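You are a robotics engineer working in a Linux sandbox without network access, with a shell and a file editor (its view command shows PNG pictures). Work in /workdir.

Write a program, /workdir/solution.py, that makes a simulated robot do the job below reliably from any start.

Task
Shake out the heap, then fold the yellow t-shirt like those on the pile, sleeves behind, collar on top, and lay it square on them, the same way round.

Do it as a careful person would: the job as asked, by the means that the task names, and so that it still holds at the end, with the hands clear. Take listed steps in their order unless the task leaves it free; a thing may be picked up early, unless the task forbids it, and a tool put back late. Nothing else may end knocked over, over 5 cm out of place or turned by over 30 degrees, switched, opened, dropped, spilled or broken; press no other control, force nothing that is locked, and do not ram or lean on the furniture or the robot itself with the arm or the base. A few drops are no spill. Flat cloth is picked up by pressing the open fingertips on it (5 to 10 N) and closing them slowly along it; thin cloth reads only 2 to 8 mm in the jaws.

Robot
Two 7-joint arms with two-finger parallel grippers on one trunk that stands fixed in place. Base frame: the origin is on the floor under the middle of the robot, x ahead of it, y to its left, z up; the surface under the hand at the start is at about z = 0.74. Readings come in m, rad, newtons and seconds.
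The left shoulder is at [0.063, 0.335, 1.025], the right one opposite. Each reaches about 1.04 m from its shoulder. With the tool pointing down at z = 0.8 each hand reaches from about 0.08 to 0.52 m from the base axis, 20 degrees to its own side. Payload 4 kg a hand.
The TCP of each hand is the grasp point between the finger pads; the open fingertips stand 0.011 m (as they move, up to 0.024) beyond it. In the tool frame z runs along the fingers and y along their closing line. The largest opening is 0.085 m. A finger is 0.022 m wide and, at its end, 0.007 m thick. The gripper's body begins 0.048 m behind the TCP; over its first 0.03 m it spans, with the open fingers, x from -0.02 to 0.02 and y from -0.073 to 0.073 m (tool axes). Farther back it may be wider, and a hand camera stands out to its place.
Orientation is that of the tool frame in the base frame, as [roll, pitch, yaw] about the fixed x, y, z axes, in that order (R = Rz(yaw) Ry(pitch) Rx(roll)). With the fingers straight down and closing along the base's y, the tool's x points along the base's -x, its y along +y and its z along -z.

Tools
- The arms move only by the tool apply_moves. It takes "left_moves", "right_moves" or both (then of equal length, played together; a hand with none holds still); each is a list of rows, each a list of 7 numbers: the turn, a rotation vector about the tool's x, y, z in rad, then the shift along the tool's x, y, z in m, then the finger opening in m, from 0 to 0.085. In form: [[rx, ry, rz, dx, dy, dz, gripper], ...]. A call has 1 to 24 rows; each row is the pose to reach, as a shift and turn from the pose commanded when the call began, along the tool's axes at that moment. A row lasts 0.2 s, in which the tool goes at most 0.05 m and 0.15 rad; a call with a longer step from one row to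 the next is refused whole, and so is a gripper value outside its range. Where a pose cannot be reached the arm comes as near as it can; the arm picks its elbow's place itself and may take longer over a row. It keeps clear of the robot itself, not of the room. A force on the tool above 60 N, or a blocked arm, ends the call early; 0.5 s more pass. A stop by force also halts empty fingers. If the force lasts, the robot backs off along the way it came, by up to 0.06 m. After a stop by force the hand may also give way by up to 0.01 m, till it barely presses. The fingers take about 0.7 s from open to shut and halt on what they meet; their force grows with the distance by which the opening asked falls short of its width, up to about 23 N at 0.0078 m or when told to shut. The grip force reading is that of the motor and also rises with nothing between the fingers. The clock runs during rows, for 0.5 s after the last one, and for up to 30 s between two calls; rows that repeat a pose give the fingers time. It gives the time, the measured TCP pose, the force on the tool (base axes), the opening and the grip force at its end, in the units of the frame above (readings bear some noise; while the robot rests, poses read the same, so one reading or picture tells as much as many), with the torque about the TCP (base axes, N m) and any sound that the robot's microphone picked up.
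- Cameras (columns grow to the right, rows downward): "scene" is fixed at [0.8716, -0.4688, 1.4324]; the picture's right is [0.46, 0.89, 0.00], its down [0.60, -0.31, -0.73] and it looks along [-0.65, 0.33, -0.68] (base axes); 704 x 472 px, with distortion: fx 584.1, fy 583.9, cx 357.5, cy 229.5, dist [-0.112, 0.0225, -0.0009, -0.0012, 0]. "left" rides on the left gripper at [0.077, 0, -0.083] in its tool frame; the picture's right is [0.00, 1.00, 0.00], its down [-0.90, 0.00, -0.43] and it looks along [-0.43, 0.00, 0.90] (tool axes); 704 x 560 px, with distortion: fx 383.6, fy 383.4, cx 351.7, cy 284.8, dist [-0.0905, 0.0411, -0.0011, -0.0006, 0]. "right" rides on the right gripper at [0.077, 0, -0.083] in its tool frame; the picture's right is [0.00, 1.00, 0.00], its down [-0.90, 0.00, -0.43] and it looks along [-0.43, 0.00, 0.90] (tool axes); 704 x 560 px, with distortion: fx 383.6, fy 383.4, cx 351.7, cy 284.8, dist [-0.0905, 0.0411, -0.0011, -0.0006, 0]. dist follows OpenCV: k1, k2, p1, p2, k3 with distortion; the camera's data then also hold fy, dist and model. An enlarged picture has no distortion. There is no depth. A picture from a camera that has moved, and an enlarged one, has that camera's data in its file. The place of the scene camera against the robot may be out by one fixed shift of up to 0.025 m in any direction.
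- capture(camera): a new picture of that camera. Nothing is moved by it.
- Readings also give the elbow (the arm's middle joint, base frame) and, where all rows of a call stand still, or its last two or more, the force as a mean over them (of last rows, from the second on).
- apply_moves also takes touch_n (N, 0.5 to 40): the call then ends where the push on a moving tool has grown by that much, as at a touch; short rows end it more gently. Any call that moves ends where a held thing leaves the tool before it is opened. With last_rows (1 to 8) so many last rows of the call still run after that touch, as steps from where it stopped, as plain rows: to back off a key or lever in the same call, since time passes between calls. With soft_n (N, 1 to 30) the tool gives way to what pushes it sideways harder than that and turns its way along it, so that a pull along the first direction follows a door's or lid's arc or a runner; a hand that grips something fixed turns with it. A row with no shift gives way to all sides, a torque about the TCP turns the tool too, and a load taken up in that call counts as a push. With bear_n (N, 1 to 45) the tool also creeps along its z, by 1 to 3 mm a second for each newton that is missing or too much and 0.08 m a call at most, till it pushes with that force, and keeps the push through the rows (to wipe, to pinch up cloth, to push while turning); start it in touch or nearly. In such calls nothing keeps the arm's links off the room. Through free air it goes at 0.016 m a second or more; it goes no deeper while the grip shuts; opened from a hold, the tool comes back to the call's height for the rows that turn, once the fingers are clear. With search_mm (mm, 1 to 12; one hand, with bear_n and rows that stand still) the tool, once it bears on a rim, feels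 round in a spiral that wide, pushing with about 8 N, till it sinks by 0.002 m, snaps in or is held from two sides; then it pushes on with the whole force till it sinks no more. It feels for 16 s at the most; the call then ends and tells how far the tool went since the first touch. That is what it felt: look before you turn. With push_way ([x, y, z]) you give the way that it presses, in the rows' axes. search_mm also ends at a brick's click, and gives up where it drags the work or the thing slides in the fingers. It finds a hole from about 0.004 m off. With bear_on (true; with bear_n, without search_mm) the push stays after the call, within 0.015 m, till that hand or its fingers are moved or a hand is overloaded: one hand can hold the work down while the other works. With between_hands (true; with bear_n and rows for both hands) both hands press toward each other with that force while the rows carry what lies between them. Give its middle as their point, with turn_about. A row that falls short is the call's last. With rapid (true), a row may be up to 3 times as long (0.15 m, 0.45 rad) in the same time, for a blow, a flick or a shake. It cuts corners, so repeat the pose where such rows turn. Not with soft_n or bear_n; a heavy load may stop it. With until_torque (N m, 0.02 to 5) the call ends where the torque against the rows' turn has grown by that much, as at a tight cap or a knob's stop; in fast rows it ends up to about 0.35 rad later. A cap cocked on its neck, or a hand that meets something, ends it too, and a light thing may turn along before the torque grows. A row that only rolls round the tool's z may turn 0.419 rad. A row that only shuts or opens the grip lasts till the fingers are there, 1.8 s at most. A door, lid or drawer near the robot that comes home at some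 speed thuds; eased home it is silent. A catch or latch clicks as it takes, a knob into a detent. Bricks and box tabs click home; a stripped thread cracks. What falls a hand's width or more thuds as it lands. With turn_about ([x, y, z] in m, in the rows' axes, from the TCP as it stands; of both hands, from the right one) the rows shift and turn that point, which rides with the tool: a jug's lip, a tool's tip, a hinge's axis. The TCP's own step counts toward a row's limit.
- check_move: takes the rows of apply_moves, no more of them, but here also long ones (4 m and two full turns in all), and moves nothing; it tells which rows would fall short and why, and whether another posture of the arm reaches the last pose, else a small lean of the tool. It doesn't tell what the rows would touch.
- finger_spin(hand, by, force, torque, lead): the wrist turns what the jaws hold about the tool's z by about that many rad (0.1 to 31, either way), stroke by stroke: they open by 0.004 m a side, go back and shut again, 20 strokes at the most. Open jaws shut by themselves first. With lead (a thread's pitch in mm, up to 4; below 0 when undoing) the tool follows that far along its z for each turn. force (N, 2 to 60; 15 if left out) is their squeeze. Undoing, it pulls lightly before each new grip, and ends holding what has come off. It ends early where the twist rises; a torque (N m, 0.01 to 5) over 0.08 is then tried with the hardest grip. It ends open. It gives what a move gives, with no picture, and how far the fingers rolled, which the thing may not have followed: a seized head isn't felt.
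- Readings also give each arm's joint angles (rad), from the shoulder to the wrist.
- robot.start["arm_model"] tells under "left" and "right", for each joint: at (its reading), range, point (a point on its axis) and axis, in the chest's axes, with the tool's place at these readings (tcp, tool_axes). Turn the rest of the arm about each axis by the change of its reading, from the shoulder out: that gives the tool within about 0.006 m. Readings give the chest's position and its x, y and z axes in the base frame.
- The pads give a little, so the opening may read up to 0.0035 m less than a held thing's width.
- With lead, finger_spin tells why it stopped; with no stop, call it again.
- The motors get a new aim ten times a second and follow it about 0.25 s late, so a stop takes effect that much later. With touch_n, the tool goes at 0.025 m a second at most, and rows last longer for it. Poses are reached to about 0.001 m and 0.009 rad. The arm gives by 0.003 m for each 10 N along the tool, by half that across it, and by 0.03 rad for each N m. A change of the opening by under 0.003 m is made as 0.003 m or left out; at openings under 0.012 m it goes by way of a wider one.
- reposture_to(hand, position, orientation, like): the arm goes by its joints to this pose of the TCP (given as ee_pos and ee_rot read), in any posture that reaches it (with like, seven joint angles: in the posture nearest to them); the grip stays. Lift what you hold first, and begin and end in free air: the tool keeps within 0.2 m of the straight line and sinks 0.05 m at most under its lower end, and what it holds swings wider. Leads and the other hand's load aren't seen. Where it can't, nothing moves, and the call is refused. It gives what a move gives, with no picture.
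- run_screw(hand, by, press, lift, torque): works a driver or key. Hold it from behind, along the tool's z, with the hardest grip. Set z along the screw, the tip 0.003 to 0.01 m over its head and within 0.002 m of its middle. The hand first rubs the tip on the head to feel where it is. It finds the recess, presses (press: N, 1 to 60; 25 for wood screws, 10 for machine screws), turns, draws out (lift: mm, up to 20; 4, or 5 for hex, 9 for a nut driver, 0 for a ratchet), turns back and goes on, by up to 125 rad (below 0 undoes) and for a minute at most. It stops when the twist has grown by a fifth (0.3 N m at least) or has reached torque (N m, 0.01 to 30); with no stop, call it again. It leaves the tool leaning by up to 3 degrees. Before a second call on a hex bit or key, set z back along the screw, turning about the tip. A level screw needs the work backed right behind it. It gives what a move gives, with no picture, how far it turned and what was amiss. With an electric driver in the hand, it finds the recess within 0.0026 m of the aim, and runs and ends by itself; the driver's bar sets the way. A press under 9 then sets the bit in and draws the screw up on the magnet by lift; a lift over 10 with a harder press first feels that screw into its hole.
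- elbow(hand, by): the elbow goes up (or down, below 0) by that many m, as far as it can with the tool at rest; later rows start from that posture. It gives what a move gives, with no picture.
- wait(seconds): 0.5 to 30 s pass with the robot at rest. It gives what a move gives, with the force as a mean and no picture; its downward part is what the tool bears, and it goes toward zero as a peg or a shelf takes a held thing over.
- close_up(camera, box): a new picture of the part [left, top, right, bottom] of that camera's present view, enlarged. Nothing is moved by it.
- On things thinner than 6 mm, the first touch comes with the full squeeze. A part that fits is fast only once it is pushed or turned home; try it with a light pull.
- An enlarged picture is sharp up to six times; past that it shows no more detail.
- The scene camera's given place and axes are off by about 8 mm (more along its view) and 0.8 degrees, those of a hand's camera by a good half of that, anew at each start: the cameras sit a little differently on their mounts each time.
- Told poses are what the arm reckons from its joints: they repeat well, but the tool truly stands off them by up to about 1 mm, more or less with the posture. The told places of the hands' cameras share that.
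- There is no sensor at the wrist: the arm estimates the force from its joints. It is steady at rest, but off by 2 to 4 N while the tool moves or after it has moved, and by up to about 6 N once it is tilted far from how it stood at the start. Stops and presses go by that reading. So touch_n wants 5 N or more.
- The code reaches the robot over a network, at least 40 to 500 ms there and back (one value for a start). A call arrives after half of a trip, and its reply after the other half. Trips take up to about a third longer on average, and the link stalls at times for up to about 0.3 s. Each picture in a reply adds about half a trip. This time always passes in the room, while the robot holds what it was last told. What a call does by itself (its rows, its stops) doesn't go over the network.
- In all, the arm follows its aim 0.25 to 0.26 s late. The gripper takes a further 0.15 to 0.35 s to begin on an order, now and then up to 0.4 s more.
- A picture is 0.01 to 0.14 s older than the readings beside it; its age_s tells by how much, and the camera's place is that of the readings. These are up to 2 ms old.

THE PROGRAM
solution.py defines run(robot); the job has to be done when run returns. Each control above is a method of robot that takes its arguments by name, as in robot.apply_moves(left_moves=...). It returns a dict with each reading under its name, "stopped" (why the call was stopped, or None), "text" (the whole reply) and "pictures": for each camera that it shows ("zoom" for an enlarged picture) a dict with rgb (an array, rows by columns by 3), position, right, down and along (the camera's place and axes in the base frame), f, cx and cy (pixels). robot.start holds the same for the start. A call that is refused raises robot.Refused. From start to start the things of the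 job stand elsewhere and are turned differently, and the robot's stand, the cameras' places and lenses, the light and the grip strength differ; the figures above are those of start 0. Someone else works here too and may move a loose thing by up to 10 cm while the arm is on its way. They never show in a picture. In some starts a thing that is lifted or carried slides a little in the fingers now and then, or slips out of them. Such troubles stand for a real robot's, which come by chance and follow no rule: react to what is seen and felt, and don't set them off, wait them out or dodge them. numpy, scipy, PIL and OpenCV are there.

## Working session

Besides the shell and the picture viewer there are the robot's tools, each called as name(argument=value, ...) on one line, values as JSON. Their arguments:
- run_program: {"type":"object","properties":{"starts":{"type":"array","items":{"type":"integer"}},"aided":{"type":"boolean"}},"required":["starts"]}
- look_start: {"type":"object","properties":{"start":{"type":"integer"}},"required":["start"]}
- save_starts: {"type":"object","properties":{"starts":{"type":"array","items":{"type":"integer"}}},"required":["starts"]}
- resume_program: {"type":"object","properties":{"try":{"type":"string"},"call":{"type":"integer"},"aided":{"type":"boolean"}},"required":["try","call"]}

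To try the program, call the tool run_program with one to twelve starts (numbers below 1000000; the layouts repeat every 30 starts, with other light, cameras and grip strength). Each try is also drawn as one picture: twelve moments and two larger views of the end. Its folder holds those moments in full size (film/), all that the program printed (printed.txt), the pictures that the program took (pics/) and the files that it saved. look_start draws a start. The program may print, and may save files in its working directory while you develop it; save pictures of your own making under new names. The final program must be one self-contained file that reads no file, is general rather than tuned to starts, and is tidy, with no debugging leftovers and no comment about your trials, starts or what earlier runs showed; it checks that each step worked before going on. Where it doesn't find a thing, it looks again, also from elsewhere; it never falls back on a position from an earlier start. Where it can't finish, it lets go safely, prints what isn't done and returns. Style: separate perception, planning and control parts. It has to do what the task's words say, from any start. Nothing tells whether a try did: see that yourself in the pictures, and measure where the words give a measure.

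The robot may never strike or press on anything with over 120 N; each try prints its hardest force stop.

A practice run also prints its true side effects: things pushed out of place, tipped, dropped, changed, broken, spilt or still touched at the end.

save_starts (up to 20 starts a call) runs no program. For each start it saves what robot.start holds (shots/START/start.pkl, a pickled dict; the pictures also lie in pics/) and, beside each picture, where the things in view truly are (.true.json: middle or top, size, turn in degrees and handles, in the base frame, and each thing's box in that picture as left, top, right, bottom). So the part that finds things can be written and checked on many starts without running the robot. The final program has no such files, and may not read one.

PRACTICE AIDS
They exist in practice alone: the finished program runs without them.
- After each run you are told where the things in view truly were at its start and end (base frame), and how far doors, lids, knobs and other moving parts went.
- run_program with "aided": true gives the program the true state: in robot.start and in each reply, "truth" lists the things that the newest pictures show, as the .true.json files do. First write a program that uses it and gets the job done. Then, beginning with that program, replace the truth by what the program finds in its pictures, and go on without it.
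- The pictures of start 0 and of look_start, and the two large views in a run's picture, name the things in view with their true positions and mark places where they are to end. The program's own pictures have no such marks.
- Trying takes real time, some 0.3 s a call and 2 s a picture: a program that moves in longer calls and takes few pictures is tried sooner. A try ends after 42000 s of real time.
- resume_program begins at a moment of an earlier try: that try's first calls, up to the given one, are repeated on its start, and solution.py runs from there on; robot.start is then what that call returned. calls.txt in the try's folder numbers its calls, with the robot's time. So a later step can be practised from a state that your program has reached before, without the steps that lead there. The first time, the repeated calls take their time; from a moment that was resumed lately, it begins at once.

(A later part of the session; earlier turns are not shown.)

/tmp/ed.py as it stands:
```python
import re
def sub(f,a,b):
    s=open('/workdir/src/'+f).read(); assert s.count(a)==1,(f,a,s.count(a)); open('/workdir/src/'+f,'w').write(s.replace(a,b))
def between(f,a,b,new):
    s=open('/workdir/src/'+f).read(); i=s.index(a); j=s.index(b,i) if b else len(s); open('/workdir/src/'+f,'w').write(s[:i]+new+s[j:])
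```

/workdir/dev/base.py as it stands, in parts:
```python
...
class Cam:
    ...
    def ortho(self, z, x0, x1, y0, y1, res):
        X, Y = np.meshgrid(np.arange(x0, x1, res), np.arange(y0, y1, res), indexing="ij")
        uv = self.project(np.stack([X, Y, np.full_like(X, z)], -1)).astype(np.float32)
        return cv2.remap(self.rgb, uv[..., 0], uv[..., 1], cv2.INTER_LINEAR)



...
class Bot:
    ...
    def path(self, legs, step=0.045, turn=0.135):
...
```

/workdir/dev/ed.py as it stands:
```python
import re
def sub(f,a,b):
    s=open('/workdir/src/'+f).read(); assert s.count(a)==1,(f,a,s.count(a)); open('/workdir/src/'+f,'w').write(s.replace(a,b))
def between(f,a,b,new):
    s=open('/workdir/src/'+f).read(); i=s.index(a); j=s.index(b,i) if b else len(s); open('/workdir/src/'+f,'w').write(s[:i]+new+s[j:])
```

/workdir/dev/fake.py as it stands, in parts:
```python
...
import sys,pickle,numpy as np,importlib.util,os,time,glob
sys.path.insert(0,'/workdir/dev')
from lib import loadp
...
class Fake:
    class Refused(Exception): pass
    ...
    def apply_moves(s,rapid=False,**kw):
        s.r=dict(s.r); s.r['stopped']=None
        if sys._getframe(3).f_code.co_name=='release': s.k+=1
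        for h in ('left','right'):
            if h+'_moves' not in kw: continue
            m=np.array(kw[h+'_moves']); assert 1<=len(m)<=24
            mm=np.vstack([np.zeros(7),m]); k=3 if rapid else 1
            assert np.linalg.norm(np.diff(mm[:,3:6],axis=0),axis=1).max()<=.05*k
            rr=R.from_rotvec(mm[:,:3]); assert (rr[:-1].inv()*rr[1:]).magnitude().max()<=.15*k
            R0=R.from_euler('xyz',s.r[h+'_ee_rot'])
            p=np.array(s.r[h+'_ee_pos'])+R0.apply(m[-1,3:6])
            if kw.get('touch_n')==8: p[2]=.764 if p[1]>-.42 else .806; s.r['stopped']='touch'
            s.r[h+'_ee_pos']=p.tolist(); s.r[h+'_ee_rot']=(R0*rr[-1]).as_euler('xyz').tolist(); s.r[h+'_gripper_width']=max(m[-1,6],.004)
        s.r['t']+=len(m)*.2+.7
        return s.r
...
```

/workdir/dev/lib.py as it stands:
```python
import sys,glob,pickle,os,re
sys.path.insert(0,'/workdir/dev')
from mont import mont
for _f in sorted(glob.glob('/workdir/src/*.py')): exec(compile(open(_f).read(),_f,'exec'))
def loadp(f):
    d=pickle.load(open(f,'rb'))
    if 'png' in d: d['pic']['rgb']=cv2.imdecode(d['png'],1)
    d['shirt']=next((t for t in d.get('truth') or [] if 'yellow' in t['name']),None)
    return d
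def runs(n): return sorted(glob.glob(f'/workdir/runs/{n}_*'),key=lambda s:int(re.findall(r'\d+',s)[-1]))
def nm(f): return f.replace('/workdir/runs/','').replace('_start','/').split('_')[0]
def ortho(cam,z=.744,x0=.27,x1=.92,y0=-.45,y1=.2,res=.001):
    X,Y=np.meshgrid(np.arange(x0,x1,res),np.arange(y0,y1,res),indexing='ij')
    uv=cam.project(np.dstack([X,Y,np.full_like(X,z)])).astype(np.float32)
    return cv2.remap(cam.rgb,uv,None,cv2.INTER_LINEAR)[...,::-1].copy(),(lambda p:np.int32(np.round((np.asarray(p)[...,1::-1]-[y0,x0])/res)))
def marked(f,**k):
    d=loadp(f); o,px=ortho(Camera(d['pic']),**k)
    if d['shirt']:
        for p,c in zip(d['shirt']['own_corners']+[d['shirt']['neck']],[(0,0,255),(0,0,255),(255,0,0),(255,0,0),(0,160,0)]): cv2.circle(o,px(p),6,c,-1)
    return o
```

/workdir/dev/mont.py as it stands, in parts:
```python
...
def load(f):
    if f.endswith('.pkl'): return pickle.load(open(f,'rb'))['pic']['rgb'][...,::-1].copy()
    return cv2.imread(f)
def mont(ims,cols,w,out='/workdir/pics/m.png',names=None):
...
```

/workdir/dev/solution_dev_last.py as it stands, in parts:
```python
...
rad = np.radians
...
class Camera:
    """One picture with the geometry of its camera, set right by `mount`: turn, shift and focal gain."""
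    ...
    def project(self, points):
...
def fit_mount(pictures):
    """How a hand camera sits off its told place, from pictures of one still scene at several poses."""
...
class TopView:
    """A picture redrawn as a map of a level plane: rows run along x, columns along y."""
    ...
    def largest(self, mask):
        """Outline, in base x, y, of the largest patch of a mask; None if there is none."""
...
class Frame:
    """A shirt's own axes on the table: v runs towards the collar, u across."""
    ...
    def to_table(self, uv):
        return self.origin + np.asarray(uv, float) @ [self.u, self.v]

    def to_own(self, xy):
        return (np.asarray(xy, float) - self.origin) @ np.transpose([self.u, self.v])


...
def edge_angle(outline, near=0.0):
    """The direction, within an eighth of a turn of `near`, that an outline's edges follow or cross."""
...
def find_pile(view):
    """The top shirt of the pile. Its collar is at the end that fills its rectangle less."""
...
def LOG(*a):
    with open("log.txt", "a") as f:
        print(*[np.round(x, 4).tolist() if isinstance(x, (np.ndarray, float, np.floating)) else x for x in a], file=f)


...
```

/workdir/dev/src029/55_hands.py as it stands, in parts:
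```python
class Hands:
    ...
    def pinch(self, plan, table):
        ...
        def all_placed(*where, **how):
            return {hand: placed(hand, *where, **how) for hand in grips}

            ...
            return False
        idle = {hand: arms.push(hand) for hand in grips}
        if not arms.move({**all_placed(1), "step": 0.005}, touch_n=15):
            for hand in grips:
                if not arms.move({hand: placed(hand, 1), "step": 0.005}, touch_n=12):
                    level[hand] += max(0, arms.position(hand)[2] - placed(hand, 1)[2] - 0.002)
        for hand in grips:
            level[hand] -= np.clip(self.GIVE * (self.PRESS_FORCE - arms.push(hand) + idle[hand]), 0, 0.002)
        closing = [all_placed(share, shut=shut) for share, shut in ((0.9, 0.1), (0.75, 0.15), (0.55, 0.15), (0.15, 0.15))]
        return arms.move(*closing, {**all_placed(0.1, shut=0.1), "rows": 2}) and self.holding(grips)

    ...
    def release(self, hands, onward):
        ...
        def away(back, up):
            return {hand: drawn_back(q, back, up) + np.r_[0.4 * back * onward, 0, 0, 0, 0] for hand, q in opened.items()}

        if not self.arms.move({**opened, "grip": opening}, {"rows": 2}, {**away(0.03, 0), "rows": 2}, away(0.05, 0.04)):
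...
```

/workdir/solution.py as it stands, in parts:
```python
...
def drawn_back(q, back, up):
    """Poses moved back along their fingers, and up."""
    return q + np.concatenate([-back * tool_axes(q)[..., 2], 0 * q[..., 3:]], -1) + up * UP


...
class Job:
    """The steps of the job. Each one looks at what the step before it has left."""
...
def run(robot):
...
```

```bash
cd /workdir && cat > /tmp/e.py <<'EOF'
import sys; sys.path.insert(0,'/workdir/dev')
from ed import *
sub('55_hands.py','''        closing = [all_placed(share, shut=shut) for share, shut in ((0.9, 0.1), (0.75, 0.15), (0.55, 0.15), (0.15, 0.15))]
''','''        closing = [all_placed(0.9, shut=0.1), *(all_placed(share, shut=0.15) for share in (0.75, 0.55, 0.15))]
''')
sub('55_hands.py','''            return {hand: drawn_back(q, back, up) + np.r_[0.4 * back * onward, 0, 0, 0, 0] for hand, q in opened.items()}
''','''            drift = np.r_[0.4 * back * onward, 0, 0, 0, 0]
            return {hand: drawn_back(q, back, up) + drift for hand, q in opened.items()}
''')
EOF
python3 /tmp/e.py && cat > dev/clean.sh <<'EOF'
cd /workdir; cat src/*.py | grep -v 'LOG(' > solution.py; python3 -m py_compile solution.py; awk 'length>120{print FILENAME": "FNR": "length}' solution.py
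EOF
sh dev/clean.sh; cat > dev/lint.py <<'EOF'
import ast,re,collections
src=open('/workdir/solution.py').read(); t=ast.parse(src)
for f in ast.walk(t):
    if isinstance(f,(ast.FunctionDef,ast.Lambda)):
        st={n.id for n in ast.walk(f) if isinstance(n,ast.Name) and isinstance(n.ctx,ast.Store)}|{a.arg for a in f.args.args}
        ld={n.id for n in ast.walk(f) if isinstance(n,ast.Name) and isinstance(n.ctx,ast.Load)}
        u=st-ld-{'_','self'}
        if u: print('unused local',getattr(f,'name','lambda'),u)
words=collections.Counter(re.findall(r'\w+',src))
for n in ast.walk(t):
    if isinstance(n,(ast.FunctionDef,ast.ClassDef)) and words[n.name]<2: print('unused def',n.name)
    if isinstance(n,ast.Name) and isinstance(n.ctx,ast.Store) and words[n.id]<2: print('unused name',n.id)
st={n.attr for n in ast.walk(t) if isinstance(n,ast.Attribute) and isinstance(n.ctx,ast.Store)}
ld={n.attr for n in ast.walk(t) if isinstance(n,ast.Attribute) and isinstance(n.ctx,ast.Load)}
print('attrs never read',st-ld)
EOF
python3 dev/lint.py; time timeout 550 python3 dev/fake.py 2>&1 | head -20
```

```text
attrs never read set()
Setback: the shirt is not shaken out.
Setback: the shirt is not shaken out.
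Setback: the shirt is not shaken out.
Setback: the shirt is not shaken out.
Setback: the shirt is not shaken out.
Setback: the shirt is not shaken out.
Setback: the shirt is not shaken out.
Setback: the shirt is not shaken out.
Setback: the shirt is not shaken out.
Setback: the shirt is not shaken out.
Not done: the shirt does not lie folded on the pile, since the shirt is not shaken out.
real	0m14.068s
user	0m22.469s
sys	0m0.261s
```

```bash
cd /workdir && sed -i "s/if sys._getframe(3).f_code.co_name=='release'/if 'release' in (sys._getframe(3).f_code.co_name,sys._getframe(2).f_code.co_name)/" dev/fake.py && time timeout 550 python3 dev/fake.py 2>&1 | head -20
cat > /tmp/f2.py <<'EOF'
import sys; sys.path.insert(0,'/workdir/dev')
from fake import *
sp=importlib.util.spec_from_file_location('s','/workdir/solution.py'); m=importlib.util.module_from_spec(sp); sp.loader.exec_module(m)
class F(Fake):
    def apply_moves(s,rapid=False,**kw):
        if rapid: raise s.Refused('test')
        r=super().apply_moves(**kw)
        if sys._getframe(2).f_code.co_name in('put_down','release'): print(sys._getframe(2).f_code.co_name,np.round(r['right_ee_pos'],3),r['right_gripper_width'])
        return r
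m.Job.ATTEMPTS=2
m.run(F())
EOF
python3 /tmp/f2.py
```

```text
Setback: the shirt does not lie square on the pile.
Setback: the hands can't get at the shirt as it lies.
Setback: the hands can't get at the shirt as it lies.
Setback: the hands can't get at the shirt as it lies.
Setback: the hands can't get at the shirt as it lies.
Setback: the hands can't get at the shirt as it lies.
Setback: the hands can't get at the shirt as it lies.
Setback: the hands can't get at the shirt as it lies.
Setback: the hands can't get at the shirt as it lies.
Setback: the hands can't get at the shirt as it lies.
Not done: the shirt does not lie folded on the pile, since the hands can't get at the shirt as it lies.
put_down [ 0.83  -0.335  0.862] 0.004
release [ 0.792 -0.342  0.934] 0.028
Setback: a move was refused (test).
put_down [ 0.83  -0.332  0.862] 0.004
release [ 0.792 -0.333  0.941] 0.028
Setback: a move was refused (test).
Not done: the shirt does not lie folded on the pile, since a move was refused (test).
real	0m16.839s
user	0m27.223s
sys	0m0.353s
```

run_program(starts=[20,21,22,23,24,25,26,27,28,29], aided=false)

```text
start 20: the program ran to its end; ended at 446 s after 151 calls; force stops 0; side effects: none; picture: runs/030_start20/film.png
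truly, at the start (base frame, m): yellow t-shirt middle [0.47, -0.274, 0.768], its own corners (two of the hem, then the upper outer ends) [[0.413, -0.307, 0.742], [0.496, -0.347, 0.742], [0.536, -0.344, 0.741], [0.381, -0.248, 0.741]], the middle of its top edge [0.555, -0.218, 0.742], 20% lying open; folded blue t-shirt middle [0.444, -0.584, 0.771], turned -85.0 degrees; folded red t-shirt middle [0.455, -0.585, 0.75], turned -87.0 degrees
truly, at the end (base frame, m): yellow t-shirt middle [0.441, -0.586, 0.798], its own corners (two of the hem, then the upper outer ends) [[0.505, -0.563, 0.792], [0.501, -0.605, 0.791], [0.47, -0.569, 0.795], [0.476, -0.587, 0.805]], the middle of its top edge [0.548, -0.577, 0.783], 26% lying open; folded blue t-shirt middle [0.444, -0.584, 0.771], turned -85.0 degrees; folded red t-shirt middle [0.455, -0.585, 0.75], turned -87.0 degrees
The shirt lies folded on the pile.

start 21: the program ran to its end; ended at 507 s after 174 calls; force stops 0; side effects: none; picture: runs/030_start21/film.png
truly, at the start (base frame, m): yellow t-shirt middle [0.478, -0.281, 0.768], its own corners (two of the hem, then the upper outer ends) [[0.475, -0.346, 0.742], [0.553, -0.298, 0.742], [0.573, -0.263, 0.741], [0.408, -0.342, 0.741]], the middle of its top edge [0.476, -0.179, 0.742], 20% lying open; folded blue t-shirt middle [0.468, -0.558, 0.771], turned -66.0 degrees; folded red t-shirt middle [0.477, -0.562, 0.75], turned -67.0 degrees
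truly, at the end (base frame, m): yellow t-shirt middle [0.459, -0.563, 0.796], its own corners (two of the hem, then the upper outer ends) [[0.529, -0.519, 0.789], [0.537, -0.538, 0.795], [0.481, -0.592, 0.791], [0.524, -0.575, 0.804]], the middle of its top edge [0.568, -0.516, 0.783], 26% lying open; folded blue t-shirt middle [0.468, -0.558, 0.771], turned -66.0 degrees; folded red t-shirt middle [0.477, -0.562, 0.75], turned -67.0 degrees
The shirt lies folded on the pile.

start 22: the program ran to its end; ended at 411 s after 151 calls; force stops 0; side effects: none; picture: runs/030_start22/film.png
truly, at the start (base frame, m): yellow t-shirt middle [0.47, -0.267, 0.768], its own corners (two of the hem, then the upper outer ends) [[0.405, -0.257, 0.742], [0.444, -0.34, 0.742], [0.477, -0.363, 0.741], [0.416, -0.191, 0.741]], the middle of its top edge [0.571, -0.276, 0.742], 20% lying open; folded blue t-shirt middle [0.464, -0.568, 0.771], turned -70.0 degrees
truly, at the end (base frame, m): yellow t-shirt middle [0.459, -0.572, 0.797], its own corners (two of the hem, then the upper outer ends) [[0.533, -0.526, 0.791], [0.538, -0.571, 0.794], [0.477, -0.604, 0.79], [0.515, -0.547, 0.796]], the middle of its top edge [0.557, -0.531, 0.783], 25% lying open; folded blue t-shirt middle [0.464, -0.568, 0.771], turned -70.0 degrees
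The shirt lies folded on the pile.

start 23: the program ran to its end; ended at 405 s after 149 calls; force stops 0; side effects: none; picture: runs/030_start23/film.png
truly, at the start (base frame, m): yellow t-shirt middle [0.482, -0.259, 0.768], its own corners (two of the hem, then the upper outer ends) [[0.487, -0.194, 0.742], [0.407, -0.24, 0.742], [0.387, -0.275, 0.741], [0.554, -0.2, 0.741]], the middle of its top edge [0.481, -0.361, 0.742], 20% lying open; folded blue t-shirt middle [0.493, -0.559, 0.771], turned -117.0 degrees; folded red t-shirt middle [0.496, -0.563, 0.75], turned -119.0 degrees
truly, at the end (base frame, m): yellow t-shirt middle [0.489, -0.556, 0.799], its own corners (two of the hem, then the upper outer ends) [[0.558, -0.573, 0.8], [0.547, -0.597, 0.783], [0.487, -0.593, 0.797], [0.541, -0.599, 0.809]], the middle of its top edge [0.568, -0.597, 0.783], 23% lying open; folded blue t-shirt middle [0.493, -0.559, 0.771], turned -117.0 degrees; folded red t-shirt middle [0.496, -0.563, 0.75], turned -119.0 degrees
The shirt lies folded on the pile.

start 24: the program ran to its end; ended at 394 s after 151 calls; force stops 0; side effects: none; picture: runs/030_start24/film.png
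truly, at the start (base frame, m): yellow t-shirt middle [0.47, -0.265, 0.768], its own corners (two of the hem, then the upper outer ends) [[0.409, -0.241, 0.742], [0.43, -0.331, 0.742], [0.458, -0.36, 0.741], [0.434, -0.179, 0.741]], the middle of its top edge [0.568, -0.295, 0.742], 20% lying open; folded blue t-shirt middle [0.516, -0.499, 0.771], turned -94.0 degrees; folded red t-shirt middle [0.523, -0.508, 0.75], turned -95.0 degrees
truly, at the end (base frame, m): yellow t-shirt middle [0.508, -0.5, 0.799], its own corners (two of the hem, then the upper outer ends) [[0.579, -0.502, 0.79], [0.582, -0.541, 0.783], [0.518, -0.499, 0.798], [0.533, -0.486, 0.799]], the middle of its top edge [0.604, -0.493, 0.783], 24% lying open; folded blue t-shirt middle [0.516, -0.499, 0.771], turned -94.0 degrees; folded red t-shirt middle [0.523, -0.508, 0.75], turned -95.0 degrees
The shirt lies folded on the pile.

start 25: the program ran to its end; ended at 527 s after 186 calls; force stops 0; side effects: none; picture: runs/030_start25/film.png
truly, at the start (base frame, m): yellow t-shirt middle [0.49, -0.266, 0.768], its own corners (two of the hem, then the upper outer ends) [[0.549, -0.238, 0.742], [0.469, -0.192, 0.742], [0.429, -0.192, 0.741], [0.578, -0.298, 0.741]], the middle of its top edge [0.402, -0.317, 0.742], 20% lying open; folded blue t-shirt middle [0.457, -0.491, 0.771], turned -95.0 degrees; folded red t-shirt middle [0.464, -0.501, 0.75], turned -96.0 degrees
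truly, at the end (base frame, m): yellow t-shirt middle [0.443, -0.504, 0.797], its own corners (two of the hem, then the upper outer ends) [[0.526, -0.468, 0.787], [0.51, -0.527, 0.783], [0.46, -0.507, 0.787], [0.499, -0.504, 0.8]], the middle of its top edge [0.55, -0.49, 0.783], 26% lying open; folded blue t-shirt middle [0.45, -0.498, 0.771], turned -85.0 degrees; folded red t-shirt middle [0.461, -0.5, 0.75], turned -87.0 degrees
Setback: the shirt is not shaken out.
The shirt lies folded on the pile.

start 26: the program ran to its end; ended at 674 s after 247 calls; force stops 0; side effects: none; picture: runs/030_start26/film.png
truly, at the start (base frame, m): yellow t-shirt middle [0.478, -0.259, 0.768], its own corners (two of the hem, then the upper outer ends) [[0.457, -0.197, 0.742], [0.401, -0.27, 0.742], [0.396, -0.31, 0.741], [0.521, -0.177, 0.741]], the middle of its top edge [0.516, -0.354, 0.742], 20% lying open; folded blue t-shirt middle [0.485, -0.605, 0.771], turned -71.0 degrees; folded red t-shirt middle [0.495, -0.605, 0.75], turned -72.0 degrees
truly, at the end (base frame, m): yellow t-shirt middle [0.478, -0.61, 0.798], its own corners (two of the hem, then the upper outer ends) [[0.54, -0.557, 0.783], [0.564, -0.601, 0.785], [0.486, -0.595, 0.786], [0.554, -0.599, 0.806]], the middle of its top edge [0.582, -0.569, 0.783], 26% lying open; folded blue t-shirt middle [0.484, -0.604, 0.771], turned -71.0 degrees; folded red t-shirt middle [0.494, -0.605, 0.75], turned -72.0 degrees
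Setback: the shirt does not lie square on the pile.
The shirt lies folded on the pile.

start 27: the program ran to its end; ended at 485 s after 151 calls; force stops 0; side effects: none; picture: runs/030_start27/film.png
truly, at the start (base frame, m): yellow t-shirt middle [0.469, -0.273, 0.768], its own corners (two of the hem, then the upper outer ends) [[0.408, -0.295, 0.742], [0.483, -0.349, 0.742], [0.523, -0.353, 0.741], [0.385, -0.232, 0.741]], the middle of its top edge [0.563, -0.231, 0.742], 20% lying open; folded blue t-shirt middle [0.457, -0.591, 0.771], turned -96.0 degrees; folded red t-shirt middle [0.464, -0.602, 0.75], turned -98.0 degrees
truly, at the end (base frame, m): yellow t-shirt middle [0.447, -0.591, 0.797], its own corners (two of the hem, then the upper outer ends) [[0.524, -0.569, 0.797], [0.52, -0.62, 0.786], [0.468, -0.628, 0.799], [0.446, -0.55, 0.798]], the middle of its top edge [0.552, -0.584, 0.783], 27% lying open; folded blue t-shirt middle [0.457, -0.591, 0.771], turned -96.0 degrees; folded red t-shirt middle [0.464, -0.602, 0.75], turned -98.0 degrees
The shirt lies folded on the pile.

start 28: the program ran to its end; ended at 377 s after 127 calls; force stops 0; side effects: none; picture: runs/030_start28/film.png
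truly, at the start (base frame, m): yellow t-shirt middle [0.482, -0.259, 0.768], its own corners (two of the hem, then the upper outer ends) [[0.484, -0.194, 0.742], [0.406, -0.243, 0.742], [0.387, -0.278, 0.741], [0.551, -0.197, 0.741]], the middle of its top edge [0.485, -0.361, 0.742], 20% lying open; folded blue t-shirt middle [0.479, -0.548, 0.771], turned -76.0 degrees; folded red t-shirt middle [0.49, -0.545, 0.75], turned -78.0 degrees
truly, at the end (base frame, m): yellow t-shirt middle [0.468, -0.551, 0.798], its own corners (two of the hem, then the upper outer ends) [[0.546, -0.525, 0.783], [0.546, -0.542, 0.799], [0.476, -0.557, 0.792], [0.536, -0.558, 0.806]], the middle of its top edge [0.573, -0.517, 0.783], 26% lying open; folded blue t-shirt middle [0.479, -0.548, 0.771], turned -76.0 degrees; folded red t-shirt middle [0.49, -0.545, 0.75], turned -78.0 degrees
The shirt lies folded on the pile.

start 29: the program ran to its end; ended at 1297 s after 435 calls; force stops 0; side effects: none; picture: runs/030_start29/film.png
truly, at the start (base frame, m): yellow t-shirt middle [0.484, -0.26, 0.768], its own corners (two of the hem, then the upper outer ends) [[0.5, -0.196, 0.742], [0.414, -0.228, 0.742], [0.388, -0.259, 0.741], [0.565, -0.213, 0.741]], the middle of its top edge [0.466, -0.36, 0.742], 20% lying open; folded blue t-shirt middle [0.483, -0.517, 0.771], turned -95.0 degrees; folded red t-shirt middle [0.49, -0.527, 0.75], turned -97.0 degrees
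truly, at the end (base frame, m): yellow t-shirt middle [0.477, -0.516, 0.797], its own corners (two of the hem, then the upper outer ends) [[0.551, -0.513, 0.788], [0.545, -0.526, 0.79], [0.488, -0.538, 0.791], [0.524, -0.552, 0.806]], the middle of its top edge [0.596, -0.51, 0.783], 26% lying open; folded blue t-shirt middle [0.486, -0.515, 0.771], turned -90.0 degrees; folded red t-shirt middle [0.491, -0.527, 0.75], turned -96.0 degrees
Setback: the shirt is not shaken out.
Setback: the shirt does not lie square on the pile.
Setback: the shirt is not shaken out.
Setback: the shirt does not lie flat and face down.
The shirt lies folded on the pile.
```

```bash
cd /workdir && cp solution.py dev/solution_030.py && cp -r src dev/src030 && ls runs/030_start20 runs/030_start20/pics | head -80; cat runs/030_start20/pics/$(ls runs/030_start20/pics | grep zoom.json | tail -1); du -sh runs/030_*; df -h /workdir | tail -1; head -30 runs/030_start25/calls.txt
```

```text
runs/030_start20:
calls.txt
film
film.png
pics
printed.txt
solution.py

runs/030_start20/pics:
000_left.json
000_left.png
000_right.json
000_right.png
000_scene.json
000_scene.png
005_right.json
005_right.png
009_right.json
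009_right.png
013_right.json
013_right.png
017_right.json
017_right.png
021_zoom.json
021_zoom.png
025_zoom.json
025_zoom.png
029_zoom.json
029_zoom.png
044_zoom.json
044_zoom.png
060_zoom.json
060_zoom.png
075_zoom.json
075_zoom.png
092_zoom.json
092_zoom.png
109_zoom.json
109_zoom.png
112_zoom.json
112_zoom.png
127_zoom.json
127_zoom.png
141_zoom.json
141_zoom.png
155_zoom.json
155_zoom.png
169_zoom.json
169_zoom.png
172_zoom.json
172_zoom.png
175_zoom.json
175_zoom.png
190_zoom.json
190_zoom.png
{"position": [0.488, -0.5851, 1.1727], "right": [-0.0004, -1.0, 0.0006], "down": [-0.9543, 0.0005, 0.299], "along": [-0.299, -0.0003, -0.9543], "f": 579.7, "cx": 350.8, "cy": 438.2, "age_s": 0.039}16M	runs/030_start20
16M	runs/030_start21
17M	runs/030_start22
18M	runs/030_start23
18M	runs/030_start24
17M	runs/030_start25
24M	runs/030_start26
17M	runs/030_start27
14M	runs/030_start28
24M	runs/030_start29
/dev/vda        252G  3.3G   78G   4% /
1 6.7 s reposture_to
2 9.2 s reposture_to
3 10.1 s apply_moves
4 10.2 s capture
5 15.9 s reposture_to
6 16.8 s apply_moves
7 16.9 s capture
8 19.9 s reposture_to
9 20.8 s apply_moves
10 20.9 s capture
11 26.3 s reposture_to
12 27.1 s apply_moves
13 27.3 s capture
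14 34.5 s reposture_to
15 35.3 s apply_moves
16 35.5 s close_up
17 39.2 s reposture_to
18 40.0 s apply_moves
19 40.1 s close_up
20 43.8 s reposture_to
21 44.7 s apply_moves
22 44.9 s close_up
23 47.8 s reposture_to
24 49.5 s apply_moves
25 52.2 s apply_moves
26 53.4 s apply_moves
27 57.1 s reposture_to
28 58.7 s apply_moves
29 62.1 s apply_moves
30 63.4 s apply_moves
```

```bash
cd /workdir && cat dev/fin.py dev/mont.py; cat runs/030_start20/pics/$(ls runs/030_start20/pics | grep right.json | tail -1)
```

```text
import sys; sys.path.insert(0,'/workdir/dev')
from lib import *
import ast
def mount(r): return np.array(ast.literal_eval([l for l in open(r+'/log.txt') if l.startswith('mount')][-1][6:]))
def o(f,z,M):
    d=loadp(f); cam=Camera(d['pic'],M); v=TopView(cam,z); ol=v.largest(v.yellow)
    p=next((t for t in d.get('truth') or [] if 'blue' in t['name']),None)
    if z>.77:
        l=[l for l in open(os.path.dirname(f)+'/log.txt') if l.startswith('pile') and 'True' in l][-1]; n=[float(x) for x in re.findall(r'-?\d+\.\d*',l.replace('float64',''))]; F=Frame(n[:2],rad(n[2]))
    else: F=Box(ol,edge_angle(ol,rad(90)))
    G=F.to_table(np.dstack(np.meshgrid(np.arange(-.14,.14,.0005),np.arange(.15,-.15,-.0005))))
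    im=cv2.remap(cam.rgb,cam.project(np.dstack([G,np.full(G.shape[:2],z)])).astype(np.float32),None,cv2.INTER_LINEAR)[...,::-1].copy()
    cv2.rectangle(im,(280-189,300-229),(280+189,300+229),(0,0,255),2)
    return im
def strip(f,M):
    d=loadp(f); cam=Camera(d['pic'],M); v=TopView(cam,.748); ol=v.largest(v.yellow); F=Box(ol,edge_angle(ol,rad(-90)))
    G=F.to_table(np.dstack(np.meshgrid(np.arange(-.224,.224,.0008),np.arange(.24,-.24,-.0008))))
    return cv2.remap(cam.rgb,cam.project(np.dstack([G,np.full(G.shape[:2],.748)])).astype(np.float32),None,cv2.INTER_LINEAR)[...,::-1].copy()
if __name__=='__main__':
    ims=[];names=[]
    for r in runs(sys.argv[1]):
        log=open(r+'/log.txt').read().split('\n'); top=float(re.findall(r'\] (0\.\d+)',[l for l in log if l.startswith('table')][-1])[0])
        last=lambda i:glob.glob(r+'/s%03d_*'%int([l for l in log[:i] if ' close_up ' in l][-1].split()[0][1:]))[0]
        for i,l in enumerate(log):
            if l.startswith('frame'): s=last(i)
            if l.startswith('bundle'): b=last(i); bl=l
            if l.startswith('FINAL'):
                M=mount(r); ims+=[strip(s,M),o(b,.752,M),o(last(i),top+.012,M)]; names+=[nm(s),nm(b),nm(last(i))]; print(nm(r),log[0][4:].split(', \'drag')[0],bl[bl.index(']')+1:],l)
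    mont(ims,int(sys.argv[2]),int(sys.argv[3]),names=names)
import sys,glob,pickle,cv2,numpy as np,os
def load(f):
    if f.endswith('.pkl'): return pickle.load(open(f,'rb'))['pic']['rgb'][...,::-1].copy()
    return cv2.imread(f)
def mont(ims,cols,w,out='/workdir/pics/m.png',names=None):
    o=[]
    for i,m in enumerate(ims):
        m=cv2.resize(m,(w,int(m.shape[0]*w/m.shape[1])),interpolation=cv2.INTER_AREA)
        if m.ndim==2: m=cv2.cvtColor(m,cv2.COLOR_GRAY2BGR)
        if names: cv2.putText(m,names[i],(3,14),0,.45,(0,0,0),3); cv2.putText(m,names[i],(3,14),0,.45,(255,255,255),1)
        o.append(m)
    while len(o)%cols: o.append(np.zeros((1,w,3),np.uint8))
    rows=[]
    for r in range(0,len(o),cols):
        H=max(m.shape[0] for m in o[r:r+cols]); rows.append(np.hstack([np.pad(m,((0,H-m.shape[0]),(0,0),(0,0))) for m in o[r:r+cols]]))
    cv2.imwrite(out,np.vstack(rows))
if __name__=='__main__':
    fs=[f for p in sys.argv[4:] for f in sorted(glob.glob(p))]
    mont([load(f) for f in fs],int(sys.argv[2]),int(sys.argv[3]),'/workdir/pics/'+sys.argv[1]+'.png',[f.replace('runs/','').replace('_start','/').rsplit('.',1)[0] for f in fs])
{"position": [0.5067, -0.1248, 1.1133], "right": [0.9843, 0.1762, -0.0033], "down": [0.1603, -0.8873, 0.4325], "along": [0.0734, -0.4263, -0.9016], "f": 383.6, "cx": 351.7, "cy": 284.8, "fy": 383.4, "dist": [-0.0905, 0.0411, -0.0011, -0.0006, 0], "model": "radial", "age_s": 0.027}
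```

```bash
cd /workdir && mkdir -p keep && for r in runs/030_*; do mkdir -p keep/$(basename $r); cp $r/pics/* keep/$(basename $r)/; done; tar cf keep/030.tar keep/030_* ; cat > dev/un.py <<'EOF'
"""Measures unaided runs from their pics. usage: un.py RUN  (needs dev/truthRUN.txt: start x y turned)"""
import sys,json; sys.path.insert(0,'/workdir/dev')
from lib import *
import lib
lib.LOG=lambda *a:None
def pic(f):
    d=json.load(open(f[:-4]+'.json')); d['rgb']=cv2.imread(f)[...,::-1].copy(); d['position']=np.array(d['position']); return d
def folder(run,s):
    k=f'/workdir/keep/{run}_start{s}'
    return k if os.path.isdir(k) else f'/workdir/runs/{run}_start{s}/pics'
def mnt(run,s):
    c=f'/workdir/keep/m{run}_{s}.npy'
    if not os.path.exists(c): np.save(c,fit_mount([pic(f) for f in sorted(glob.glob(folder(run,s)+'/*_right.png'))[1:5]]))
    return np.load(c)
def zooms(run,s): return sorted(glob.glob(folder(run,s)+'/*_zoom.png'),key=lambda f:int(os.path.basename(f).split('_')[0]))
def crop(cam,F,z):
    G=F.to_table(np.dstack(np.meshgrid(np.arange(-.14,.14,.0005),np.arange(.15,-.15,-.0005))))
    im=cv2.remap(cam.rgb,cam.project(np.dstack([G,np.full(G.shape[:2],z)])).astype(np.float32),None,cv2.INTER_LINEAR)[...,::-1].copy()
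    cv2.rectangle(im,(280-189,300-229),(280+189,300+229),(0,0,255),2); return im
if __name__=='__main__':
    run=sys.argv[1]; ims=[];names=[]
    for s,x,y,a in np.loadtxt(f'/workdir/dev/truth{run}.txt',ndmin=2):
        s=int(s); cam=Camera(pic(zooms(run,s)[-1]),mnt(run,s)); F=Frame((x,y),rad(a+90)); z=.7895
        v=TopView(cam,z); ol=v.largest(v.yellow); u,w=F.to_own(ol).T
        print(s,f'size {np.ptp(u)*1e3:.0f} x {np.ptp(w)*1e3:.0f} | edges out (L R back collar) {-u.min()*1e3-94.5:.0f} {u.max()*1e3-94.5:.0f} {-w.min()*1e3-114.5:.0f} {w.max()*1e3-114.5:.0f} | turn {np.degrees(edge_angle(ol,F.angle)-F.angle):.1f}')
        ims.append(crop(cam,F,z)); names.append(str(s))
    mont(ims,5 if len(ims)==10 else 4,380,names=names)
EOF
cat > dev/truth030.txt <<'EOF'
20 .444 -.584 -85
21 .468 -.558 -66
22 .464 -.568 -70
23 .493 -.559 -117
24 .516 -.499 -94
25 .45 -.498 -85
26 .484 -.604 -71
27 .457 -.591 -96
28 .479 -.548 -76
29 .486 -.515 -90
EOF
python3 dev/un.py 030
```

```text
20 size 188 x 229 | edges out (L R back collar) -1 0 -4 4 | turn 1.7
21 size 186 x 238 | edges out (L R back collar) 4 -6 5 4 | turn 4.2
22 size 185 x 228 | edges out (L R back collar) -2 -2 -2 1 | turn 2.5
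23 size 182 x 226 | edges out (L R back collar) 3 -11 -2 -1 | turn 4.5
24 size 186 x 225 | edges out (L R back collar) 1 -4 1 -5 | turn 5.0
25 size 194 x 233 | edges out (L R back collar) 1 5 3 0 | turn 3.6
26 size 198 x 227 | edges out (L R back collar) 9 -0 1 -4 | turn 3.7
27 size 198 x 237 | edges out (L R back collar) 7 2 5 3 | turn 5.4
28 size 198 x 229 | edges out (L R back collar) 8 1 6 -6 | turn 4.5
29 size 184 x 231 | edges out (L R back collar) 0 -5 1 1 | turn 2.4
```

View /workdir/pics/m.png

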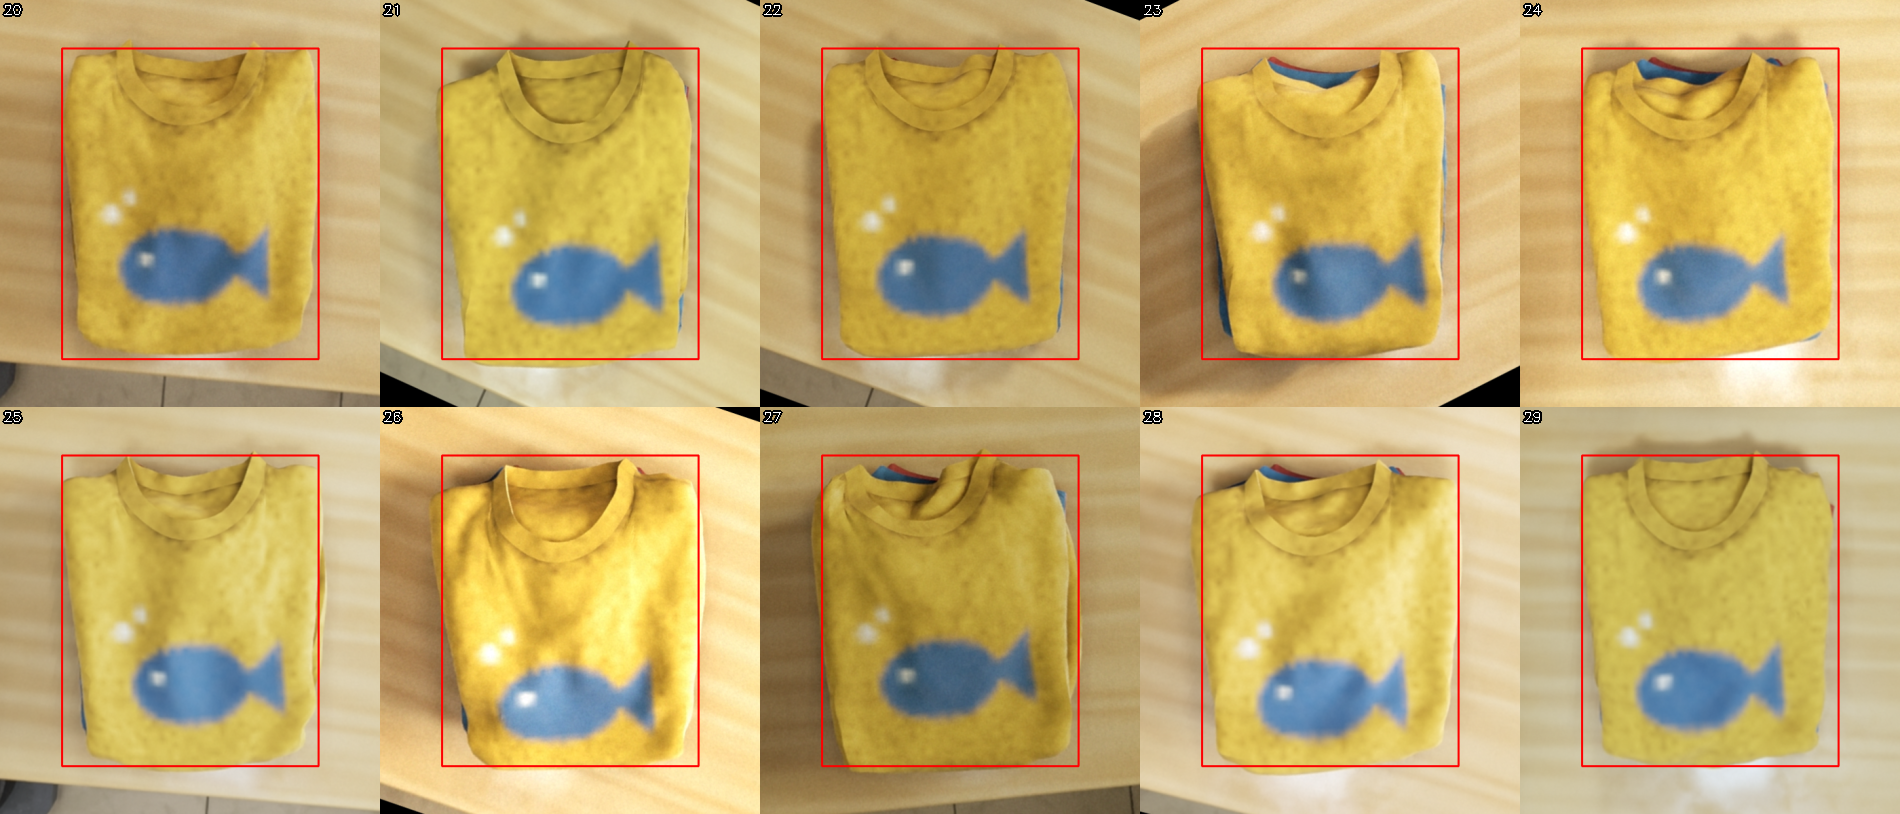

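View /workdir/runs/030_start25/film.png

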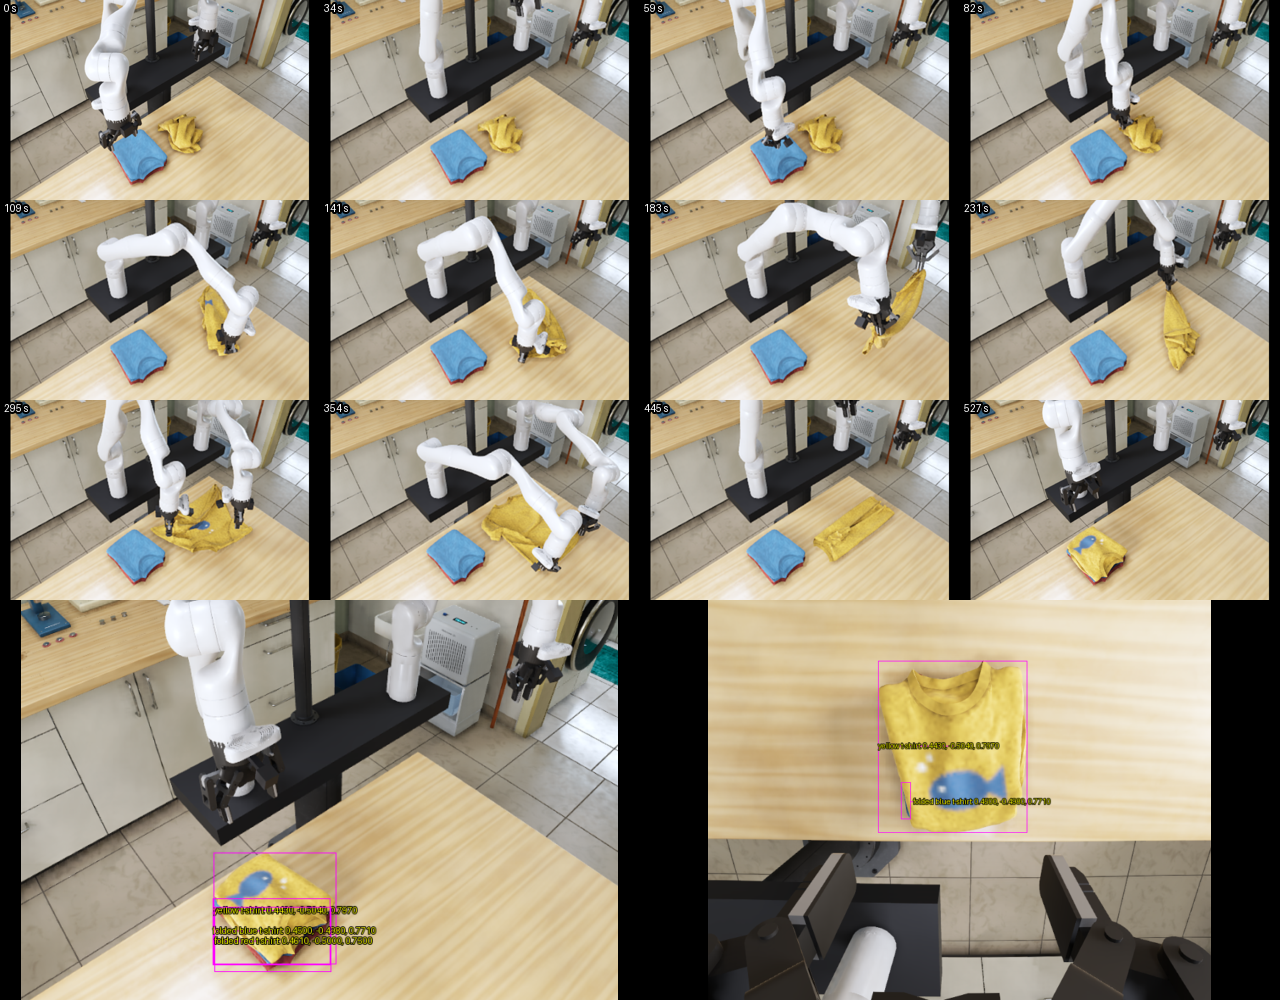

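```bash
cd /workdir && cat > dev/useq.py <<'EOF'
import sys; sys.path.insert(0,'/workdir/dev')
from un import *
run,s=sys.argv[1],int(sys.argv[2]); M=mnt(run,s); ims=[];names=[]
for f in zooms(run,s)[int(sys.argv[5]) if len(sys.argv)>5 else 0:int(sys.argv[6]) if len(sys.argv)>6 else None]:
    cam=Camera(pic(f),M); ims.append(ortho(cam,.75,.25,.95,-.72,.2,.002)[0][::-1,::-1].copy())
    p=find_pile(TopView(cam,.7775)); n=os.path.basename(f)[:3]
    names.append(n+(f' {p.origin[0]:.3f} {p.origin[1]:.3f} {np.degrees(p.angle):.0f} {p.width:.3f}x{p.length:.3f}' if p else ''))
mont(ims,int(sys.argv[3]),int(sys.argv[4]),names=names)
EOF
python3 dev/useq.py 030 25 5 360
```

```text
(no output)
```

View /workdir/pics/m.png

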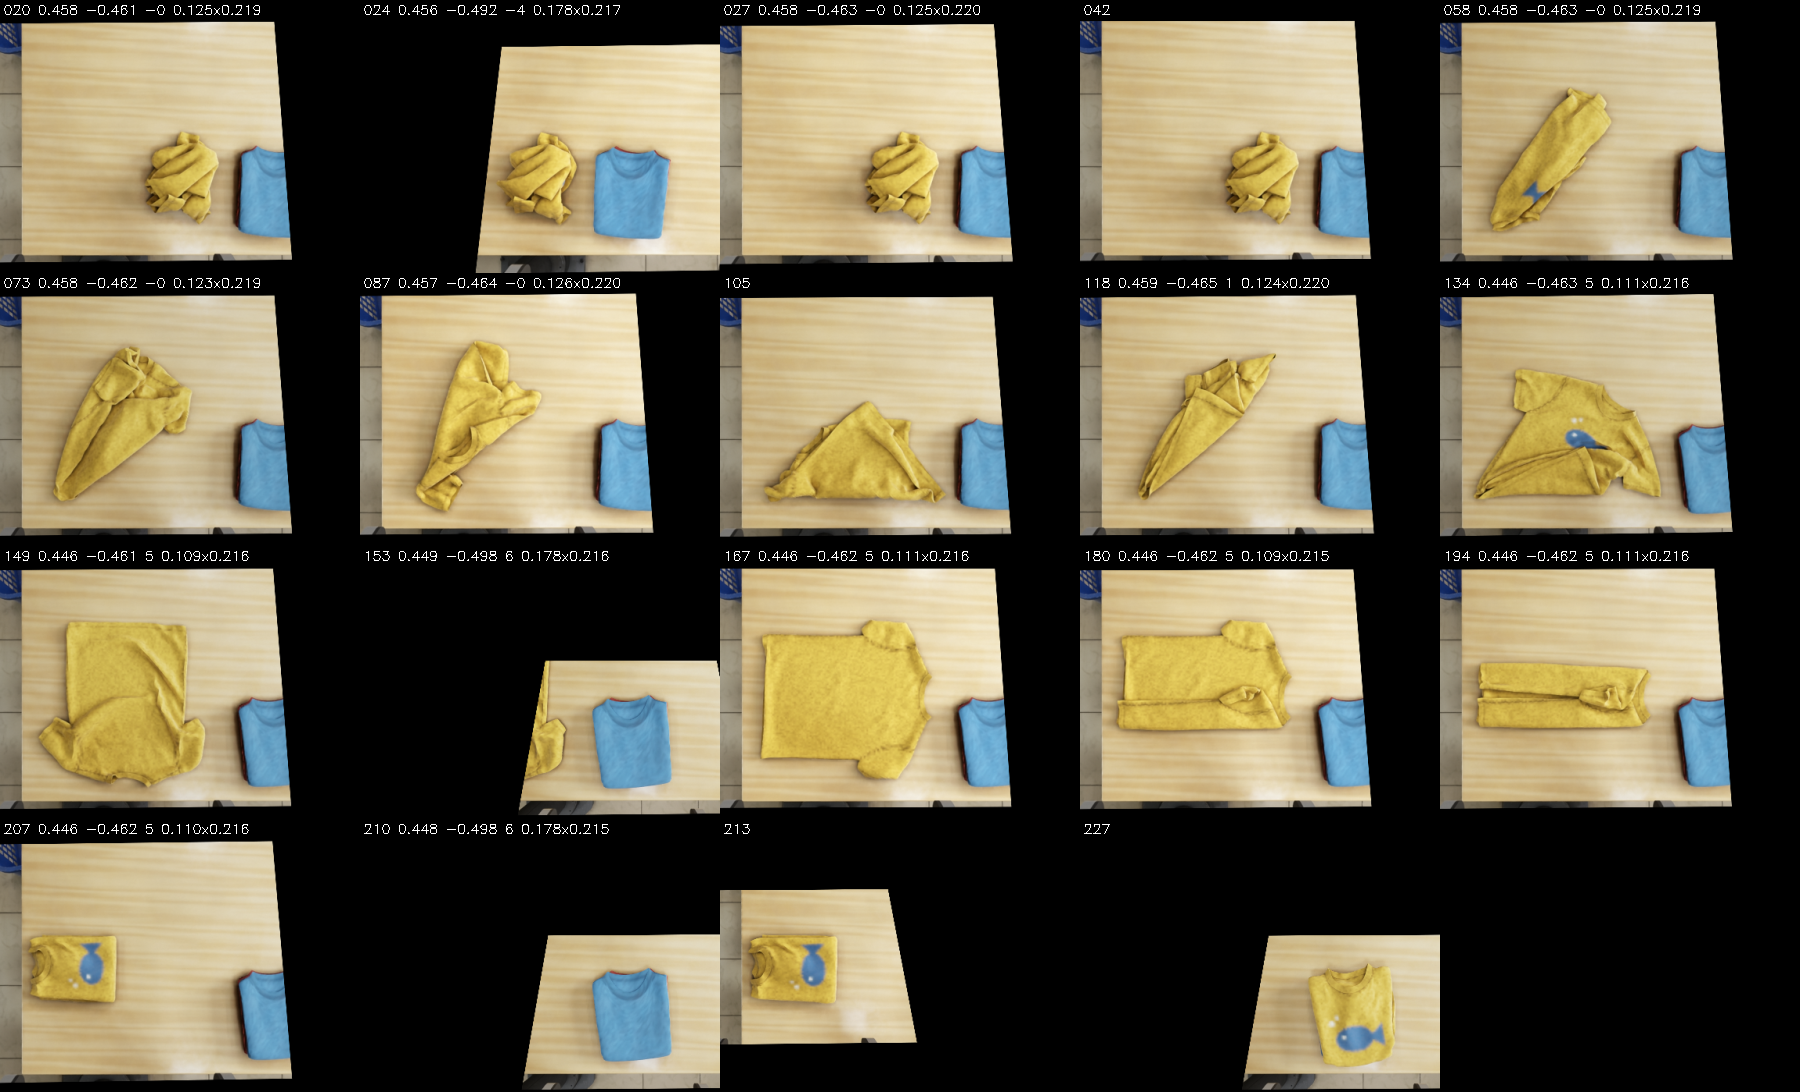

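```bash
cd /workdir && python3 dev/useq.py 030 29 7 280; cp pics/m.png pics/m29.png; python3 dev/useq.py 030 26 7 280
```

```text
(no output)
```

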